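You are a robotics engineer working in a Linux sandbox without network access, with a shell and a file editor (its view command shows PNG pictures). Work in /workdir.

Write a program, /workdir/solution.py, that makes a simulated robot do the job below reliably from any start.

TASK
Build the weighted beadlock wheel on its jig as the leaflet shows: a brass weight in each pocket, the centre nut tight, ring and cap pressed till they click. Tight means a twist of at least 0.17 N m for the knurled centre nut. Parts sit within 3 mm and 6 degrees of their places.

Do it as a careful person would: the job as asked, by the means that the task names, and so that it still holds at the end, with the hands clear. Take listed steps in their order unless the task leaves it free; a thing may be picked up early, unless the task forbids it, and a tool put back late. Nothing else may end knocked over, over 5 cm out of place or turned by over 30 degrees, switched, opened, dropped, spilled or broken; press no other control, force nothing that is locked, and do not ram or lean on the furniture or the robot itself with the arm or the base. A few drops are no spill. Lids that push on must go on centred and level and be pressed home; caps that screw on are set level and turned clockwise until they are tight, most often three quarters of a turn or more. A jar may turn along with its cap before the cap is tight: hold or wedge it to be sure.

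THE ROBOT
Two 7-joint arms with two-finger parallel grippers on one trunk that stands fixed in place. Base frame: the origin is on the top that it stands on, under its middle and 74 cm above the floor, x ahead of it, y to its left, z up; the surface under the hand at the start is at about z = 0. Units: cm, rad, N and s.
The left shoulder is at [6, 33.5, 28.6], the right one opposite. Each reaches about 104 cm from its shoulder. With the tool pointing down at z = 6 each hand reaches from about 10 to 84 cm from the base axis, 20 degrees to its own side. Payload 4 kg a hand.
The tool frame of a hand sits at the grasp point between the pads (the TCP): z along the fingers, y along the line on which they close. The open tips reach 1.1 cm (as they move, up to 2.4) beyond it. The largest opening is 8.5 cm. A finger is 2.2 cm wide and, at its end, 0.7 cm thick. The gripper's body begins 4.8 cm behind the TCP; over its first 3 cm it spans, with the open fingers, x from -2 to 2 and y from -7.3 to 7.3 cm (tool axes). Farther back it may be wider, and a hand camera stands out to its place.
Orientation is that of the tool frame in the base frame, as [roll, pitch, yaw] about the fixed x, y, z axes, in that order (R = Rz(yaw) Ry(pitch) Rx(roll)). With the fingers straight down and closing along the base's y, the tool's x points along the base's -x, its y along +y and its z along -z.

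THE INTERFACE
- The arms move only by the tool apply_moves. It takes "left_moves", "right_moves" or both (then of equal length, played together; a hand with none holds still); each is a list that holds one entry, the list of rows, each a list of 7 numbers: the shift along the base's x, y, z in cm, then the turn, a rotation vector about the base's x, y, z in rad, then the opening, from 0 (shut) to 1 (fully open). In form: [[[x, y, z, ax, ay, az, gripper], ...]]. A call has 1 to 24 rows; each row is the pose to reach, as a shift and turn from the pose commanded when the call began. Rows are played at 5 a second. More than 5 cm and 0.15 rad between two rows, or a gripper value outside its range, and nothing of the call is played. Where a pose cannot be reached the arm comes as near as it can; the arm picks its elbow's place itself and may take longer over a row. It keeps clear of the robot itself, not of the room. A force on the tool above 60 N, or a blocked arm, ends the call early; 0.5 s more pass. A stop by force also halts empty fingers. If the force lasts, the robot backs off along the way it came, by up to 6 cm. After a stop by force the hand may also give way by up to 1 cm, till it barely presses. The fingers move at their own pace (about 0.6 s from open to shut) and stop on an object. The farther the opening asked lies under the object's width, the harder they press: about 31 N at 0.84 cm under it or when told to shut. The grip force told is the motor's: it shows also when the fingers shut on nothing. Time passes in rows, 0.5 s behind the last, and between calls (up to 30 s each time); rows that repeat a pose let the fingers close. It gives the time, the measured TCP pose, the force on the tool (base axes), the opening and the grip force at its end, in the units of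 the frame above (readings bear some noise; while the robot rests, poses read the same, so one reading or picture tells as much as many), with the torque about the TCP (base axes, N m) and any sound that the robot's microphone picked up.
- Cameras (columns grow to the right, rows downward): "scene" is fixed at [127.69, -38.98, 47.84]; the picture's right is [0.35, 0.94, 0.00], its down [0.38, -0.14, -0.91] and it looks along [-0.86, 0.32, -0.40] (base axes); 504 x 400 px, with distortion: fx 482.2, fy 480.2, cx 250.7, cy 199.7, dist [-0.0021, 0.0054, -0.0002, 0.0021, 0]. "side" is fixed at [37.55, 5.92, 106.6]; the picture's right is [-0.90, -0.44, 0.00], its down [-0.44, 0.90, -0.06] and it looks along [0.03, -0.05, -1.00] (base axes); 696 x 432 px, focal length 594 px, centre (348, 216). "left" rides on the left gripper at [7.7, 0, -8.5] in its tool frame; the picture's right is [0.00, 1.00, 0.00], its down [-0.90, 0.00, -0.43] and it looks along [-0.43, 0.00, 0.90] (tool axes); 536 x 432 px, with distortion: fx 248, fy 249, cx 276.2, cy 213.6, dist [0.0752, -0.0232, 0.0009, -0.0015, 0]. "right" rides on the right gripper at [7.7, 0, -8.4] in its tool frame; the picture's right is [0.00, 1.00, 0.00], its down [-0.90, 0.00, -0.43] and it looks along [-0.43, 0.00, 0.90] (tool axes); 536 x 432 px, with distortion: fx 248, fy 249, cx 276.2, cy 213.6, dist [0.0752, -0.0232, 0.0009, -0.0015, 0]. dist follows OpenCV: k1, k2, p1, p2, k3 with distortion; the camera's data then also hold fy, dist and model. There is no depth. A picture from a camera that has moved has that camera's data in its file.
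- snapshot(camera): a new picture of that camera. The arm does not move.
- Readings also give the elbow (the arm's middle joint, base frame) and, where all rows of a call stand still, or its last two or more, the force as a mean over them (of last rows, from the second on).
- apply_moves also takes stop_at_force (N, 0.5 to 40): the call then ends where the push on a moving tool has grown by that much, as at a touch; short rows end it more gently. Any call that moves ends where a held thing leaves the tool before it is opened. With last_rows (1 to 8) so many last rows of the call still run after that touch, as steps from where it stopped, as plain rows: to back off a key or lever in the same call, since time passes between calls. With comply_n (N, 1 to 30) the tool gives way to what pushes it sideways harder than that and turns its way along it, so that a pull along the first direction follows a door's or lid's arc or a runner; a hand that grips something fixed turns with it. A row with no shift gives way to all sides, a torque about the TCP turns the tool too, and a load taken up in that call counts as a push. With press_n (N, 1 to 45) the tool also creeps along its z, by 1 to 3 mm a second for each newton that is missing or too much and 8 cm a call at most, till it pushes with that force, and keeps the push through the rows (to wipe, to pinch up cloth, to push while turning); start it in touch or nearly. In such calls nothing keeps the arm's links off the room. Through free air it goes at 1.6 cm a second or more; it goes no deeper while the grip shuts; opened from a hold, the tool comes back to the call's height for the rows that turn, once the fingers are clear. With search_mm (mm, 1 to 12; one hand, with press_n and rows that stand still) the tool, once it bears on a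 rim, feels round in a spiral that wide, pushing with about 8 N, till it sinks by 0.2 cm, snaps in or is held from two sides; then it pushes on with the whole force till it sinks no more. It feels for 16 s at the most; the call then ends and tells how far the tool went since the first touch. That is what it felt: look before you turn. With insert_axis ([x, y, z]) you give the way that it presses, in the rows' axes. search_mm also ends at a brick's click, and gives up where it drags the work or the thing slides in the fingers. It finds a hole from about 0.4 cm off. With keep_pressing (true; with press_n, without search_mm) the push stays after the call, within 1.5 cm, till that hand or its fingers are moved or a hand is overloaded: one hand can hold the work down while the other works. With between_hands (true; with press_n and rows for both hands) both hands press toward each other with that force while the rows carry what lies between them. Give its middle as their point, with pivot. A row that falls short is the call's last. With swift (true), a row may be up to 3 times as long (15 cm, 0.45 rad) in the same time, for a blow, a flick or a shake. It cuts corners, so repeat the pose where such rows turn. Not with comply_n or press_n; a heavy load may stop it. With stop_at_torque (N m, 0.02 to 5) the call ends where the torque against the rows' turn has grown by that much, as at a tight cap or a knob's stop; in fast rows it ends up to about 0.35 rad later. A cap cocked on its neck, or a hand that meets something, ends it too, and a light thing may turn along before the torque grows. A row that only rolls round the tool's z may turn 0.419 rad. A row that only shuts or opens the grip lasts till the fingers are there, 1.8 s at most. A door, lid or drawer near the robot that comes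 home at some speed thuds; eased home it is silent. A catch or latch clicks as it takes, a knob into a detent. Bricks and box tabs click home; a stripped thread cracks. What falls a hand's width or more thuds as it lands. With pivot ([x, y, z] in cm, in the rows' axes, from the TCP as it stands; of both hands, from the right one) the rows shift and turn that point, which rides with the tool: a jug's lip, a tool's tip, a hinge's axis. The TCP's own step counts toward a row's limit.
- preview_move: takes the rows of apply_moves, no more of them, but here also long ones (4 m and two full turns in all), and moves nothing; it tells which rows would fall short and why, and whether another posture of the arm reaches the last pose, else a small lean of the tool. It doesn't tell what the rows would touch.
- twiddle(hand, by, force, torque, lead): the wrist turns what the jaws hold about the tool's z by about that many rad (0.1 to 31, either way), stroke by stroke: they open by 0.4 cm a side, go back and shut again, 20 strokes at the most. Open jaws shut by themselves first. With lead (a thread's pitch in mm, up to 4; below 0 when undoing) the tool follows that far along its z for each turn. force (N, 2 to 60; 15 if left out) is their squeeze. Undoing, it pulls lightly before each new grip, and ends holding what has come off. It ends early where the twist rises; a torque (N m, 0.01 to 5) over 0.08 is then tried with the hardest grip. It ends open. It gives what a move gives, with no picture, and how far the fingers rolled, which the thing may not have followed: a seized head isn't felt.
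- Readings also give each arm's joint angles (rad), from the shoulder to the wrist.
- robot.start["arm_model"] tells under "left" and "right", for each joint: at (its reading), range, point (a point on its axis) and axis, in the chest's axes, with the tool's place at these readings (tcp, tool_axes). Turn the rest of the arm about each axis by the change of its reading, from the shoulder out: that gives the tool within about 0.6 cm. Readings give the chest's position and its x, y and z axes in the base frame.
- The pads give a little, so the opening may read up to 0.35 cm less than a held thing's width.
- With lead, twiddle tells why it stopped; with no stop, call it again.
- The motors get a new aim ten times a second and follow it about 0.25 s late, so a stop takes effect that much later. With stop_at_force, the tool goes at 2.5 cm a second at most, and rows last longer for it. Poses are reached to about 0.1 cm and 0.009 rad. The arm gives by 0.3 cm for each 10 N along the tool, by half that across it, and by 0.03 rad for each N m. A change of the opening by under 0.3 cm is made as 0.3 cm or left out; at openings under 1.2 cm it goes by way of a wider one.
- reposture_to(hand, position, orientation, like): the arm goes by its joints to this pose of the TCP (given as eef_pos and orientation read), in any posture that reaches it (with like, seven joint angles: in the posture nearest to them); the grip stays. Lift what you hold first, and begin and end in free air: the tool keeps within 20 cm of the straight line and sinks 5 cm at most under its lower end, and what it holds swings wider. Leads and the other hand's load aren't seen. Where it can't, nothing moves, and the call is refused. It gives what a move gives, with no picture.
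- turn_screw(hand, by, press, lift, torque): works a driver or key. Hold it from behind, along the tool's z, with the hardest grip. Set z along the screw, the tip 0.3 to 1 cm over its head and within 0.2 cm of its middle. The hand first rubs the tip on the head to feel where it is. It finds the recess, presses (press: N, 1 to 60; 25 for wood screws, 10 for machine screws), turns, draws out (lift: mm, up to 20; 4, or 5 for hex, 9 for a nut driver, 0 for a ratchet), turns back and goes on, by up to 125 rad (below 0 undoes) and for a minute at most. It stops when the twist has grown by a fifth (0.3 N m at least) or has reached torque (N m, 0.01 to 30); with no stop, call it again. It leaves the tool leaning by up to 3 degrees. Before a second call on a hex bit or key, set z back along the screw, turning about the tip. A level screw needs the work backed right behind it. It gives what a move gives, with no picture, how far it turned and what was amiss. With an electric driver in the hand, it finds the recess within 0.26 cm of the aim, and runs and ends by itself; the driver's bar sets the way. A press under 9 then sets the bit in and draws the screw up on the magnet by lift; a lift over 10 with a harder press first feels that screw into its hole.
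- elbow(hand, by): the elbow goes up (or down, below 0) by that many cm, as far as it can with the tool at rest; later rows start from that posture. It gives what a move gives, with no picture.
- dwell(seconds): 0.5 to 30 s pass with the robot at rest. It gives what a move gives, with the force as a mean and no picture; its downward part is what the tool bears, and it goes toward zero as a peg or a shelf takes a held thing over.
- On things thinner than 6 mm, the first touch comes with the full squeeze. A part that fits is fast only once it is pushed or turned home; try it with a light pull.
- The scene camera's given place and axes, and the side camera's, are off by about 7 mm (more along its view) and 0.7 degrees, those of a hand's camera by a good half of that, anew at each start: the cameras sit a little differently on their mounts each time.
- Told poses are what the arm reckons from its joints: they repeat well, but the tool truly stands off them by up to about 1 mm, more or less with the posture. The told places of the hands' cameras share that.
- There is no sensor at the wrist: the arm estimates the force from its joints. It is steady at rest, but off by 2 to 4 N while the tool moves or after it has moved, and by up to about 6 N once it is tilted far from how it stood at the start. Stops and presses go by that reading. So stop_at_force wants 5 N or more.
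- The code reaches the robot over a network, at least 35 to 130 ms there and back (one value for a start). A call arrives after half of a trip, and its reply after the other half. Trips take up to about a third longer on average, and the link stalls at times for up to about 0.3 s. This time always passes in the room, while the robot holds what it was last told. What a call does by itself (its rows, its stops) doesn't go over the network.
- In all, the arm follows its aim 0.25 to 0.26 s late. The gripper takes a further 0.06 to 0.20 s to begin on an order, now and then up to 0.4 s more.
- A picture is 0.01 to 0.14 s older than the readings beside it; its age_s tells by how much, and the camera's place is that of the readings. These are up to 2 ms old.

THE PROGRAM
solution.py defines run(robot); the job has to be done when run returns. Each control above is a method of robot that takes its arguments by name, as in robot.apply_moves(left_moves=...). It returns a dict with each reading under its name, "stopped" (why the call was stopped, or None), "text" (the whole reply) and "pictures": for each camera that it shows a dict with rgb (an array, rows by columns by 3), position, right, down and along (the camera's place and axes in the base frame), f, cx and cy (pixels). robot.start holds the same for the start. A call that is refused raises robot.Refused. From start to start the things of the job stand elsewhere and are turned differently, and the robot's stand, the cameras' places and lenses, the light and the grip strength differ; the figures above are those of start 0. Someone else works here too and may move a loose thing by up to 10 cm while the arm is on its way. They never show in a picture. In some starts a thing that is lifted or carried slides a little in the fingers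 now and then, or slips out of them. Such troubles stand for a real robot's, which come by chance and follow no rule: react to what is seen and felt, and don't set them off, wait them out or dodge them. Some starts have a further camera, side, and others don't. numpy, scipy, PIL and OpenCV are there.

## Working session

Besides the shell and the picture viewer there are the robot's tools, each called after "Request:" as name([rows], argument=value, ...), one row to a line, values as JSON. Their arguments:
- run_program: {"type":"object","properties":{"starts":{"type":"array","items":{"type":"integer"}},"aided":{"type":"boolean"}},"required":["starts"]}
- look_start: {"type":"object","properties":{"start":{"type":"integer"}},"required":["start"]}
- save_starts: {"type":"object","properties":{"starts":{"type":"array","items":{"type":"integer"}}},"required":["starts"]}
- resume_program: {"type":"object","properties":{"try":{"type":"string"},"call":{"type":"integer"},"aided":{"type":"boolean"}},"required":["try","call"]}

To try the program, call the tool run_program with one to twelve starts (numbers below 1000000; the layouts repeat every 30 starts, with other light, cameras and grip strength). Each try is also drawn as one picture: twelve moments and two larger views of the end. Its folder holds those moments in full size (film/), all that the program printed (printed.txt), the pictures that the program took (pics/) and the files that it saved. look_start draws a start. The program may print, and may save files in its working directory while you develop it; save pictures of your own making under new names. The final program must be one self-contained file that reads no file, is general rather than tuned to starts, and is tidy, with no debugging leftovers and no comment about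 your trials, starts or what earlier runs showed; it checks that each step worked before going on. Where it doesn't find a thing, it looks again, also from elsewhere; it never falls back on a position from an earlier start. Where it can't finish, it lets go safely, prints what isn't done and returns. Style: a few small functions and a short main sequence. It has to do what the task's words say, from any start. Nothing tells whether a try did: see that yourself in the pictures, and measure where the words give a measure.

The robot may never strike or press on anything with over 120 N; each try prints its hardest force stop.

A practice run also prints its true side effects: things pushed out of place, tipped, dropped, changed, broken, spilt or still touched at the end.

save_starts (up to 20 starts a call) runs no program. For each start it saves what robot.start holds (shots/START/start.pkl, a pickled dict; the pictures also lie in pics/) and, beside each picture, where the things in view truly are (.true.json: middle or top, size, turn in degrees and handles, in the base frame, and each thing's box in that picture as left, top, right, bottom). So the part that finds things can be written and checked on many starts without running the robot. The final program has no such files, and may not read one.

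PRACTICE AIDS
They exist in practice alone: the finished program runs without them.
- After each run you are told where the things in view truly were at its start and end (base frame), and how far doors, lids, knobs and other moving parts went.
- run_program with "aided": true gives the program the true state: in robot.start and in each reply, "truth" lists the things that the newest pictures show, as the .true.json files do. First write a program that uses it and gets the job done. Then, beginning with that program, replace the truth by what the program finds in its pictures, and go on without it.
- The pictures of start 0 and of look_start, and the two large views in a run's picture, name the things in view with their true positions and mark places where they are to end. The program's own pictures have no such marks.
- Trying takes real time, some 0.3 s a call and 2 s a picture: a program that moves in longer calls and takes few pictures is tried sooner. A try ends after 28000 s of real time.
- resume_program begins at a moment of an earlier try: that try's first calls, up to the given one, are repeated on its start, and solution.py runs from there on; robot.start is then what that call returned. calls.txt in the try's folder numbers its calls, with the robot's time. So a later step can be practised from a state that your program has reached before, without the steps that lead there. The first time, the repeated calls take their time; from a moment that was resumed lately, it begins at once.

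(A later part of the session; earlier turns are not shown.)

```bash
cd /workdir && cat src/b_view.py src/c_survey.py src/d_fit.py
```

```text
# ---------------------------------------------------------------- pictures

class View:
    """A hand camera's picture with the place that it was taken from."""

    def __init__(self, picture, arm):
        self.picture, self.arm = picture, arm
        self.rgb = picture['rgb'].astype(np.float32)
        self.tone = np.sqrt(cv2.GaussianBlur(self.rgb, (0, 0), 0.7) + 4)
        self.hand = arm.position, arm.axes, arm.opening
        self.correct(arm.mount)

    def correct(self, mount):
        """Applies the shift and turn by which the camera sits off its told place."""
        axes = np.array([self.picture[name] for name in ('right', 'down', 'along')]).T
        self.eye = self.picture['position'] + axes @ mount[:3]
        self.axes = axes @ Rotation.from_rotvec(mount[3:]).as_matrix()
        return self

    def project(self, points):
        lens = self.picture
        local = (points - self.eye) @ self.axes
        x, y = (local[..., i] / np.maximum(local[..., 2], 1e-3) for i in (0, 1))
        k1, k2, p1, p2, k3 = lens.get('dist', np.zeros(5))
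        r2 = np.minimum(x * x + y * y, 2.5)
        gain = 1 + r2 * (k1 + r2 * (k2 + r2 * k3))
        column = lens['f'] * (x * gain + 2 * p1 * x * y + p2 * (r2 + 2 * x * x)) + lens['cx']
        row = lens.get('fy', lens['f']) * (y * gain + p1 * (r2 + 2 * y * y) + 2 * p2 * x * y) + lens['cy']
        return np.clip(np.stack([column, row], -1), -1e4, 1e4)

    def sample(self, image, pixels):
        flat = pixels.reshape(-1, pixels.shape[-2], 2).astype(np.float32)
        values = cv2.remap(image, flat, None, cv2.INTER_LINEAR)
        return values.reshape(pixels.shape[:-1] + image.shape[2:])

    @cached_property
    def colours(self):
        """How well each pixel suits each of COLOURS, judged against the blue of the mat."""
        log = np.log(cv2.GaussianBlur(self.rgb, (0, 0), 0.6) + 8)
        top = log[:CLEAR_ROWS:3, ::3].reshape(-1, 3)
        top = top[top.mean(1) >= min(4.2, np.median(top.mean(1)))]
        blueness = top[:, 2] - top[:, 0]
        matlike = abs(blueness - np.percentile(blueness, 85, method='lower')) < 0.1
        r, g, b = np.moveaxis(log - np.median(top[matlike], 0), -1, 0)
        warmth, light = r - b, (r + g + b) / 3
        brass = ramp(g - b - 1.5 * (r - g), 0.03, 0.18) * ramp(warmth, 0.35, 0.6)
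        red = ramp(r - g, 0.5, 0.8)
        wood = ramp(warmth, 0.55, 0.75) * (1 - brass) * (1 - red)
        blue = ramp(warmth, -0.25, -0.6)
        mat = ramp(abs(warmth), 0.16, 0.09) * ramp(light, -1.0, -0.7)
        grey = ramp(warmth, 0.6, 0.45) * (1 - blue) * (1 - mat) * (1 - brass)
        maps = mat, brass, wood, red, blue, grey * ramp(light, -0.3, -0.6), grey * ramp(light, -0.6, -0.3)
        return dict(zip(COLOURS, (m.astype(np.float32) for m in maps)))


def ramp(values, zero, one):
    return np.clip((values - zero) / (one - zero), 0, 1)


def overlay(views, grid, z):
    """The views' mean opinion on the colour at each grid point, were it at height z."""
    points = (grid + z * UP).astype(np.float32)
    sums, total = dict.fromkeys(COLOURS, 0), 1e-3
    for view in views:
        pixels = view.project(points)
        ray = points - view.eye
        weight = (abs(ray[..., 2]) / 40) * (1600 / (ray * ray).sum(-1)) ** 1.5
        weight *= view.sample(np.ones_like(view.rgb[:CLEAR_ROWS, :, 0]), pixels) > 0.99
        total = total + weight
        for name in COLOURS:
            sums[name] = sums[name] + weight * view.sample(view.colours[name], pixels)
    return {name: (sums[name] / (total + 0.3 * (name != 'mat'))).astype(np.float32) for name in COLOURS}


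# ---------------------------------------------------------------- the table as a whole

def ring_mean(image, inner, outer):
    steps = np.arange(-int(outer / CELL), int(outer / CELL) + 1) * CELL
    radius = np.hypot(*np.meshgrid(steps, steps))
    kernel = ((radius >= inner) & (radius <= outer)).astype(np.float32)
    return cv2.filter2D(image, -1, kernel / kernel.sum())


def clearing(free):
    """Each cell's distance from the nearest cell that is not free."""
    return ndimage.distance_transform_edt(free) * CELL


def cell(points):
    index = np.rint((np.asarray(points)[..., :2] - GRID[0, 0, :2]) / CELL).astype(int)
    return tuple(np.moveaxis(np.clip(index, 0, np.array(GRID.shape[:2]) - 1), -1, 0))


class Survey:
    """What a set of views from high up shows: the mat, the wood, what stands tall, likely places of parts."""

    def __init__(self, views, heights=(0, 0.8, 1.6, 2.6, 3.8)):
        self.layers = {z: overlay(views, GRID, z) for z in heights}
        self.mat = self.layers[0]['mat'] > 0.3
        robot = (apart(GRID, [0, 0]) < 5.8) | (apart(abs(GRID), [6, 33.2]) < 5.2) | (GRID[..., 0] < -3)
        self.tall = (clearing(clearing(~self.mat) <= 8) < 11.5) & ~self.mat
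        self.table = ~self.tall & ~robot

    @property
    def wood(self):
        return self.table & (self.layers[0.8]['wood'] + self.layers[1.6]['wood'] > 0.8)

    def shows_mat(self, place):
        return self.mat[apart(GRID, place) < 8].mean() > 0.4

    def likeness(self, signs):
        score = self.table.astype(np.float32)
        for colours, z, inner, outer in signs:
            score *= ring_mean(sum(self.layers[z][colour] for colour in colours), inner, outer)
        return score

    def candidates(self, name, count, taken):
        """The likeliest places of a part, away from the things that are accounted for."""
        score, found = self.likeness(PARTS[name].signs), []
        for thing in taken:
            if not (name == 'weight' and thing.name == 'jig'):
                score[apart(GRID, thing.position) < thing.part.radius + 0.4 * PARTS[name].radius] = 0
        while len(found) < count and score.max() > 0.12:
            best = np.unravel_index(score.argmax(), score.shape)
            found.append(Thing(name, GRID[best] + 2.2 * UP * (name == 'ring'), quality=float(score[best])))
            score[apart(GRID, GRID[best]) < PARTS[name].radius + 1] = 0
        return found


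# ---------------------------------------------------------------- fitting a part's shape to close views

def circle(radius, z, spacing):
    count = int(np.clip(2 * np.pi * radius / spacing, 6, 160))
    angles = np.arange(count) * 2 * np.pi / count
    return radius * heading(angles) + z * UP, heading(angles + np.pi / 2)


def in_sight(thing, view, local):
    """Which points of a thing neither it nor the fingers hide from the camera."""
    eye = (view.eye - thing.position) @ thing.frame
    rays = (eye - local) / np.linalg.norm(eye - local, axis=1, keepdims=True)
    path = local[:, None] + rays[:, None] * np.geomspace(0.1, 7, 45)[:, None]
    radius, z = np.hypot(path[..., 0], path[..., 1]), path[..., 2]
    position, axes, opening = view.hand
    hidden = hand_gap(thing.position + path @ thing.frame.T, position, axes, hand_boxes(opening)[:3]) < -0.02
    for inner, outer, bottom, top in thing.part.profile:
        hidden |= (radius >= inner + 0.02 * (inner > 0)) & (radius < outer - 0.02) & (z > bottom) & (z < top)
    pixels = view.project(thing.position + local @ thing.frame.T)
    return ~hidden.any(1) & (pixels > 4).all(1) & (pixels < np.array(view.rgb.shape[1::-1]) - 5).all(1)


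def outline(thing, view):
    """The edges of a thing that a view should show: points from its position, and their normals in the picture."""
    eye = (view.eye - thing.position) @ thing.frame
    lines = []
    for inner, outer, bottom, top in thing.part.profile:
        lines += [circle(outer, top, 0.15), circle(outer, bottom, 0.3)] + [circle(inner, top, 0.15)] * (inner > 0)
        if np.hypot(*eye[:2]) > 2 * outer:
            z = np.arange(bottom + 0.15, top - 0.1, 0.15)[:, None]
            for turn in np.array([-1, 1]) * np.arccos(outer / np.hypot(*eye[:2])):
                lines.append((outer * heading(np.arctan2(eye[1], eye[0]) + turn) + z * UP, 0 * z + UP))
    local, tangents = map(np.vstack, zip(*lines))
    seen = in_sight(thing, view, local)
    points, tangents = local[seen] @ thing.frame.T, tangents[seen] @ thing.frame.T
    along = view.project(thing.position + points + 0.05 * tangents) - view.project(thing.position + points)
    return points, along[:, ::-1] * [1, -1] / (np.linalg.norm(along, axis=1, keepdims=True) + 1e-9)


def skin(thing, view):
    """Points on the faces of a thing that a view should show, from its position."""
    local = np.vstack([circle(radius, z, 0.4)[0] for inner, outer, bottom, top in thing.part.profile
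                       for radius, z in (((inner + outer) / 2, top), (outer, (bottom + top) / 2))])
    return local[in_sight(thing, view, local)] @ thing.frame.T


def contrast(view, pixels, normals):
    """How much more the picture changes across an edge than along it."""
    def change(step):
        return np.linalg.norm(view.sample(view.tone, pixels + step) - view.sample(view.tone, pixels - step), axis=-1)
    return np.maximum(change(normals) - change(normals[..., ::-1] * [1, -1]), 0)


def nearest_edges(view, points, normals, reach):
    """For each point the strongest edge within reach pixels, and its strength."""
    steps = np.arange(-reach, reach + 0.01, 0.25)
    pixels = view.project(points)
    strength = contrast(view, pixels[:, None] + normals[:, None] * steps[:, None], normals[:, None])
    strength = ndimage.gaussian_filter1d(strength, 1.5, axis=1)
    peak = np.clip(strength.argmax(1), 1, len(steps) - 2)
    before, top, after = (strength[np.arange(len(peak)), peak + i] for i in (-1, 0, 1))
    offset = steps[peak] + 0.125 * np.clip((after - before) / (2 * top - before - after + 1e-9), -2, 2)
    return pixels + normals * offset[:, None], top * (top >= np.maximum(before, after))


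def match(thing, views, shifts):
    """How well edges and colour agree with the views, for each of some shifts of a thing."""
    edges, hues = [np.zeros((len(shifts), 1))], [np.zeros((len(shifts), 1))]
    origins = (thing.position + shifts)[:, None]
    for view in views:
        (points, normals), faces = outline(thing, view), skin(thing, view)
        if len(points) and len(faces):
            strength = contrast(view, view.project(origins + points), normals)
            edges.append(strength / (strength + EDGE))
            hues.append(view.sample(sum(view.colours[c] for c in thing.part.colours), view.project(origins + faces)))
    return np.hstack(edges).mean(1) * np.hstack(hues).mean(1)


def sweep(thing, views, steps, span):
    """The best fitting pose on a grid of shifts round a thing."""
    counts = [np.arange(-int(s / 0.12), int(s / 0.12) + 1) * 0.12 for s in span]
    shifts = np.stack(np.meshgrid(*counts), -1).reshape(-1, len(span)) @ np.array(steps)
    score = match(thing, views, shifts)
    return Thing(thing.name, thing.position + shifts[score.argmax()], thing.axis, score.max())


def refine(thing, views, shifts, turns=()):
    """Draws a thing's outline onto the edges nearby, by the given shifts and turns about its middle."""
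    shifts, turns = np.reshape(shifts, (-1, 3)), np.reshape(turns, (-1, 3))

    def moved(x, points):
        turn = Rotation.from_rotvec(x[len(shifts):] @ turns / 2)
        return thing.middle + x[:len(shifts)] @ shifts + turn.apply(points - thing.middle)

    def errors(x):
        return np.concatenate([x] + [((view.project(moved(x, points)) - pixels) * normals).sum(1) * trust
                                     for view, points, normals, pixels, trust in pairs])

    for reach in (2.5, 1.5, 1.5):
        pairs = []
        for view in views:
            points, normals = outline(thing, view)
            if len(points):
                pixels, strength = nearest_edges(view, thing.position + points, normals, reach)
                pairs.append((view, thing.position + points, normals, pixels, strength / (strength + EDGE)))
        x = least_squares(errors, np.zeros(len(shifts) + len(turns)), loss='soft_l1', f_scale=0.2).x
        position, ahead = moved(x, np.array([thing.position, thing.position + thing.axis]))
        thing = Thing(thing.name, position, ahead - position)
    thing.quality = match(thing, views, np.zeros((1, 3)))[0]
    return thing


def lying(thing, direction):
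    """A weight or the hub on its side, round the same middle."""
    if thing.name == 'hub':
        axis = np.cos(0.115) * heading(direction) - np.sin(0.115) * UP
        return Thing('hub', at_height(thing.position, 1.32) - 1.2 * axis * [1, 1, 0], axis)
    return Thing(thing.name, at_height(thing.middle, 0.55) - 1.1 * heading(direction), heading(direction))


def recognise(guess, views):
    """The part and pose that best explain close views of a place."""
    names = ['inner rim', 'outer rim'] if guess.name.endswith('rim') else [guess.name]
    levels = {'weight': (0, 0.8, 1.2), 'ring': (0, 2.2)}.get(guess.name, (0, 0.8))
    starts = [Thing(name, at_height(guess.position, z)) for name in names for z in levels]
    if guess.name in ('weight', 'hub'):
        starts += [lying(guess, direction) for direction in np.arange(0, 6.2, np.pi / 12)]
    thing = max((sweep(start, views, np.eye(3)[:2], (1.2, 1.2)) for start in starts), key=lambda t: t.quality)
    if thing.upright:
        return refine(thing, views, np.eye(3)[:2])
    return refine(thing, views, np.eye(3)[:2], UP)


def calibrate(arm, views, jig):
    """Finds how the hand's camera sits, and where this arm has the jig, from the far rim of the jig's base."""
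    rim, tangents = circle(4.82, 0.6, 0.25)

    def errors(x):
        return np.concatenate([x[:3] * 0.75, x[3:6] * 40] + [
            ((view.correct(x[:6]).project(at_height(x[6:], 0) + points) - pixels) * normals).sum(1)
            for view, points, normals, pixels in pairs])

    x = np.r_[arm.mount, jig[:2]]
    for reach in (16, 10, 6, 3, 2):
        pairs, centre = [], at_height(x[6:], 0)
        for view in views:
            pixels = view.correct(x[:6]).project(centre + rim)
            normals = (view.project(centre + rim + 0.05 * tangents) - pixels)[:, ::-1] * [1, -1]
            normals /= np.linalg.norm(normals, axis=1, keepdims=True) + 1e-9
            pixels, strength = nearest_edges(view, centre + rim, normals, reach)
            use = (strength > EDGE / 2) & (((view.eye - centre - rim) * rim)[:, :2].sum(1) < 0)
            use &= in_sight(Thing('jig', centre), view, rim + 0.2 * UP)
            pairs.append((view, rim[use], normals[use], pixels[use]))
        x = least_squares(errors, x, loss='soft_l1', f_scale=0.3, x_scale=[1, 1, 1, 0.05, 0.05, 0.05, 1, 1]).x
    return x[:6], at_height(x[6:], 0), np.median(abs(errors(x)))
```

```bash
cd /workdir && cat src/e_plan.py src/f_bench.py
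```

```text
# ---------------------------------------------------------------- keeping clear

def hand_boxes(opening):
    """The hand as boxes that run on backward from their ends: x from, x to, |y| from, |y| to, z of the end."""
    half, tip = opening / 2, tip_reach(opening)
    return [(-1.1, 1.1, half, half + 0.7, tip), (-1.1, 1.1, half, half + 1.3, tip - 0.6),
            (-2, 2, half, half + 3, tip - 3.7), (-2, 2, 0, 7.3, -4.8), (-4.6, 4.6, 0, 4.6, -7.8),
            (0, 10, 0, 2.5, -6.5), (-6.5, 0, 0, 3, -12), (-9, 9, 0, 4.6, -17)]


def hand_gap(points, position, axes, boxes):
    x, y, z = np.moveaxis((points - position) @ axes, -1, 0)
    gaps = []
    for back, front, inner, outer, end in boxes:
        out = np.array([np.maximum(back - x, x - front), np.maximum(inner - abs(y), abs(y) - outer), z - end])
        gaps.append(np.linalg.norm(np.maximum(out, 0), axis=0) + np.minimum(out.max(0), 0))
    return np.min(gaps, 0)


def balls(points, radius):
    return np.c_[points, np.full(len(points), radius)]


def balls_of(thing):
    """A thing as small balls: x, y, z, radius."""
    local = np.vstack([circle(radius, z, 0.3)[0] for inner, outer, bottom, top in thing.part.profile
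                       for radius, z in [(r, top) for r in np.arange(outer, inner, -0.8)]
                       + [(outer, z) for z in np.arange(bottom, top, 0.7)]])
    return balls(thing.position + local @ thing.frame.T, 0)


def robot_balls():
    """The mast with its foot and plate, and the two arms' columns."""
    foot = np.vstack([circle(4.2, z, 0.6)[0] for z in (1, 2, 3.2)] + [circle(3.3, z, 0.6)[0] for z in (5, 7)])
    plate = np.array([[x, y, 9.5] for x in np.arange(-9, 6.6, 0.7) for y in np.linspace(-1.8, 1.8, 7)])
    pole = np.linspace([0, 0, 10], [-15, 0, 70], 40)
    columns = np.vstack([np.linspace([6, y, 0], [6, y, 22], 15) for y in (-33.2, 33.2)])
    return np.vstack([balls(foot, 1), balls(plate, 1.3), balls(pole, 2), balls(columns, 4.9)])


def scenery_balls(survey, jig):
    """The wooden pieces, and what stands tall as a slope that rises away from the jig like the leaflet."""
    cells = GRID[::4, ::4][survey.tall[::4, ::4]]
    toward = (jig - cells) / np.linalg.norm(jig - cells, axis=1, keepdims=True)
    depth = sum(survey.tall[cell(cells + toward * step)] for step in range(16))
    pieces, count = ndimage.label(ndimage.binary_fill_holes(survey.wood))
    broad = ndimage.maximum(clearing(pieces > 0), pieces, np.arange(count + 1)) > 3.1
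    tops = GRID + np.where(broad[pieces], BLOCK_TOP, REST_TOP)[..., None] * UP
    wood = tops[::2, ::2][ndimage.binary_opening(pieces > 0, iterations=2)[::2, ::2]]
    return np.vstack([balls(cells + 1.7 * depth[:, None] * UP, 0.5), balls(wood - 0.3 * UP, 0.3)])


def links(arm, position, axes):
    """Shoulder, elbow and wrist for a pose of the hand, and how far the arm is from the end of its easy reach."""
    wrist = position - WRIST * axes[:, 2]
    span = np.linalg.norm(wrist - arm.shoulder)
    along, hinge = (wrist - arm.shoulder) / span, heading(arm.outward(wrist) + np.pi / 2)
    share = min((UPPER_ARM ** 2 - FOREARM ** 2 + span ** 2) / (2 * span), UPPER_ARM)
    elbow = arm.shoulder + share * along + np.sqrt(UPPER_ARM ** 2 - share ** 2) * np.cross(along, hinge)
    ahead = (elbow - arm.shoulder) @ heading(arm.outward(wrist))
    bend = np.cross(wrist - elbow, axes[:, 2])
    twist = np.arctan2(np.linalg.norm(np.cross(bend, hinge)), bend @ hinge)
    roll = np.arctan2(bend @ axes[:, 0], -bend @ axes[:, 1])
    ease = apart(wrist, arm.shoulder) - 25.6, 71.5 - span, ahead / 2 - 3, 3.3 * (1.15 - twist), 1.25 * (2.5 - abs(roll))
    return (arm.shoulder, elbow, wrist), min(ease)


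def link_points(joints):
    return np.vstack([np.linspace(a, b, 9)[1:] for a, b in zip(joints, joints[1:])])


def room(arm, position, axes, opening, obstacles, load=None, slack=0.0):
    """The least gap that hand, load and arm leave to table and obstacles, up to 3 cm; -9 if out of reach."""
    (joints, ease), boxes = links(arm, position, axes), hand_boxes(opening)
    if ease < -slack:
        return -9.0
    near = obstacles[apart(obstacles, position - 8 * axes[:, 2]) < 20]
    high = obstacles[(obstacles[:, 2] > 15) & (apart(obstacles, arm.shoulder) > 1)][::2]
    gaps = [hand_gap(near[:, :3], position, axes, boxes) - near[:, 3],
            cdist(link_points(joints), high[:, :3]) - high[:, 3] - 5,
            [2 * (position[2] + axes[2] @ [x, 0, box[4]]) - 0.3 for box in boxes[2:] for x in box[:2]]]
    if load:
        body = balls_of(Thing(load.name, position + axes @ load.position, axes @ load.axis))[::5]
        gaps.append(cdist(body[:, :3], near[:, :3]) - near[:, 3])
    return min(np.min(gap, initial=3) for gap in gaps)



def clear_route(arm, goal, obstacles, opening, origin=None):
    """The lowest route that keeps clear, but for where it leaves or nears a tight place; None if there is none."""
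    def gap(pose):
        return room(arm, *pose, opening, obstacles, arm.load, slack)

    routes = [arm.route(goal, height, origin) for height in (0, 9, 12, 15, 19, 23, 28, 35)]
    slack = max(1, 0.3 - links(arm, *routes[0][0])[1])
    first, last = gap(routes[0][0]), gap(routes[0][-1])
    for margin, poses in product((1.4, 0.8), routes):
        rising = 0.2 * np.arange(len(poses)) - 0.3
        needed = np.minimum(np.minimum(first + rising, last + rising[::-1]), margin)
        if all(gap(poses[i]) > needed[i] for i in np.argsort(np.arange(len(poses)) * 0.618 % 1)):
            return poses

# ---------------------------------------------------------------- the bench

class Bench:
    """The two arms and what is known of the table."""

    def __init__(self, robot):
        self.arms = [Arm(robot, 'left'), Arm(robot, 'right')]
        self.active = self.arms[1]
        self.survey, self.jig, self.scenery = None, None, robot_balls()
        self.loose, self.built = [], []
        self.phase, self.empty = 0.0, []  # directions of the inner rim's first pocket and of its empty ones

    def other(self, arm):
        return self.arms[arm is self.arms[0]]

    def serves_jig(self, arm):
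        return 27.5 < apart(arm.shoulder, self.jig) < 66

    def wanted(self, name):
        return ORDER.count(name) - sum(thing.name == name for thing in self.built)

    def parking(self, arm):
        """Out to the side where the mat goes on; else a wall may be there, and the arm points ahead."""
        return arm.drawn_in(0.7 * arm.side * bool(self.survey and self.survey.shows_mat(arm.station(34, 0.8, 0))))

    def obstacles(self, arm, but=()):
        idle = self.other(arm)
        place, yaw, _ = self.parking(idle)
        joints = *links(idle, place, tool_axes(yaw))[0], place + 3 * UP
        return np.vstack([self.scenery, balls(link_points(joints), 6)]
                         + [balls_of(thing) for thing in self.loose + self.built if thing not in but])

    def way(self, arm, *goal):
        """Poses that lead to a goal, if need be by stops with the hand upright or drawn in high; None if none do."""
        obstacles, opening = self.obstacles(arm), max(arm.opening, arm.asked)
        stops = [None, (at_height(arm.position, 14), arm.yaw, 0), arm.drawn_in(arm.outward(arm.position)),
                 arm.drawn_in(arm.outward(goal[0])), (at_height(goal[0], 14), goal[1], 0), goal]

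        @cache
        def way_to(stop):
            position, yaw, tilt = stops[stop]
            if room(arm, position, tool_axes(yaw, tilt), opening, obstacles, arm.load, slack=1) > 0:
                for before in range(stop):
                    begin = way_to(before) if before else []
                    if begin is not None and (end := clear_route(arm, stops[stop], obstacles, opening, stops[before])):
                        return begin + end
        return way_to(len(stops) - 1)

    def swing(self, arm, position, yaw, tilt):
        poses = self.way(arm, position, yaw, tilt)
        if not poses or not arm.play(poses[1:]):
            raise Failed(f'the {arm.hand} arm found no way to {position.round()}')

    def park(self, arm):
        if np.linalg.norm(arm.position - self.parking(arm)[0]) > 2:
            arm.asked = 4.0
            self.swing(arm, *self.parking(arm))

    def travel(self, arm, position, yaw, tilt=0.0):
        self.park(self.other(arm))
        self.active = arm
        self.swing(arm, position, yaw, tilt)

    def overview(self, shift=0.0):
        """Views from high up, farther out only where the nearer ones show the mat."""
        views = []
        for arm in self.active, self.other(self.active):
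            for radius, swing, turns in STATIONS:
                place = arm.station(radius, swing, 33)
                if len(turns) == 3 or Survey(views, heights=[0]).shows_mat(place):
                    for turn in turns:
                        self.travel(arm, place, arm.outward(place) + turn + shift)
                        views.append(arm.look())
        return views

    def take_stock(self, views):
        self.survey = Survey(views)
        if self.jig is None:
            self.jig = self.survey.candidates('jig', 1, [])[0].position
            self.built = [Thing('jig', self.jig)]
        self.scenery = np.vstack([robot_balls(), scenery_balls(self.survey, self.jig)])
        self.loose = []
        for name in 'tyre', 'hub', 'disc', 'ring', 'cap', 'plate', 'inner rim', 'outer rim', 'nut', 'weight':
            self.loose += self.survey.candidates(name, self.wanted(name), self.loose + self.built)

    def calibrate(self, arm):
        obstacles, views = self.obstacles(arm), []
        for turn in (-2.2, -0.75, 0.75, 2.2):
            yaw = arm.outward(self.jig) + turn
            for back, aside, z in ((0, 0, 11), (6, 5 * np.sign(turn), 15)):
                places = [self.jig + tool_axes(yaw) @ [-back, -aside, -z - more] + away * heading(yaw - turn)
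                          for more in (0, 3, 6, 10) for away in (0, 3, 6, 9)]
                for place in [p for p in places if room(arm, p, tool_axes(yaw), arm.opening, obstacles) > 1.5][:1]:
                    self.travel(arm, place, yaw)
                    views.append(arm.look())
        arm.mount, arm.jig, error = calibrate(arm, views, self.jig)
        if error > 0.5:
            raise Failed('the jig was not found')

    def prepare(self):
        """Surveys the table and calibrates both hand cameras on the jig."""
        for arm in sorted(self.arms, key=lambda arm: -arm.side * arm.position[1]):
            arm.asked = 4.0
            arm.play(arm.route(self.parking(arm), height=33))
        views = self.overview()
        self.take_stock(views)
        for arm in self.active, self.other(self.active):
            self.calibrate(arm)
        self.jig = self.built[0].position = self.active.jig
        self.take_stock([view.correct(view.arm.mount) for view in views])

    def viewpoint(self, thing, arms, turn):
        """A free pose from which a thing shows well, the wrist turned about as asked."""
        options = [(6 * abs(tilt) + 0.3 * distance + 2 * abs(t - turn) + self.bother(arm, thing),
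                    arm, arm.outward(thing.position) + t, tilt, distance)
                   for arm in arms for t in np.arange(-2.4, 2.5, 0.3) for tilt in (0, -0.25, 0.25, -0.5, 0.5)
                   for distance in (6, 10, 14, 19, 25)]
        obstacles = {arm: self.obstacles(arm) for arm in arms}
        for _, arm, yaw, tilt, distance in sorted(options, key=lambda option: option[0]):
            axes = tool_axes(yaw, tilt)
            place = at_height(thing.middle, 3) - axes @ [1, 0, distance]
            if room(arm, place, axes, 4, obstacles[arm]) > 1.5 and self.way(arm, place, yaw, tilt):
                return arm, place, yaw, tilt
        raise Failed(f'the {thing.name} is out of reach')

    def bother(self, arm, thing):
        """A cost for changing arms and for reaching over to the other arm's side."""
        return 0.5 * (arm is not self.active) + 0.1 * max(-arm.side * thing.position[1] - 12, 0)

    def close_views(self, thing):
        arm, views = self.viewpoint(thing, self.arms, 0)[0], []
        for turn in (-1.2, 1.2) if wrap(arm.yaw - arm.outward(arm.position)) < 0 else (1.2, -1.2):
            arm.asked = 4.0
            self.travel(*self.viewpoint(thing, [arm], turn))
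            views.append(arm.look())
        return views

    def inspect(self, guess):
        """Looks closely at a likely place, and corrects what is known of it and of its neighbours."""
        views = self.close_views(guess)
        thing = recognise(guess, views)
        self.loose.remove(guess)
        for i, other in enumerate(self.loose):
            if other.name == thing.name != guess.name:
                self.loose[i] = Thing(guess.name, other.position)
            elif apart(other.position, guess.position) < 6 + other.part.radius:
                better = recognise(other, views)
                self.loose[i] = better if better.quality > FOUND and better.name == other.name else other
        if thing.quality < FOUND:
            return None
        self.loose.append(thing)
        if thing.name == 'disc' and not self.weights_on(thing):
            weight = sweep(Thing('weight', thing.position + 0.7 * UP), views, np.eye(3)[:2], (2.4, 2.4))
            weight = refine(weight, views, np.eye(3)[:2])
            self.loose += [weight] * bool(weight.quality > 0.3)
        return thing

    def weights_on(self, thing, margin=0.0):
        return [other for other in self.loose
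                if other.name == 'weight' and apart(other.middle, thing.position) < thing.part.radius + margin]

    def awkwardness(self, thing):
        """Things by the mast and things on their sides are left till there is more room."""
        return 9 * max(16 - apart(thing.position, [0, 0]), 0) + 99 * (not thing.upright) + self.bother(self.active, thing) \
            - self.active.side * thing.position[1]

    def find(self, name):
        """A part's exact pose; where it is not at its likely places, the table is surveyed again."""
        for shift in (0.3, -0.3, None):
            while guesses := [thing for thing in self.loose if thing.name == name]:
                thing = self.inspect(min(guesses, key=self.awkwardness))
                if thing and thing.name == name:
                    return thing
            if shift:
                self.take_stock(self.overview(shift))
        raise Failed(f'the {name} was not found')
```

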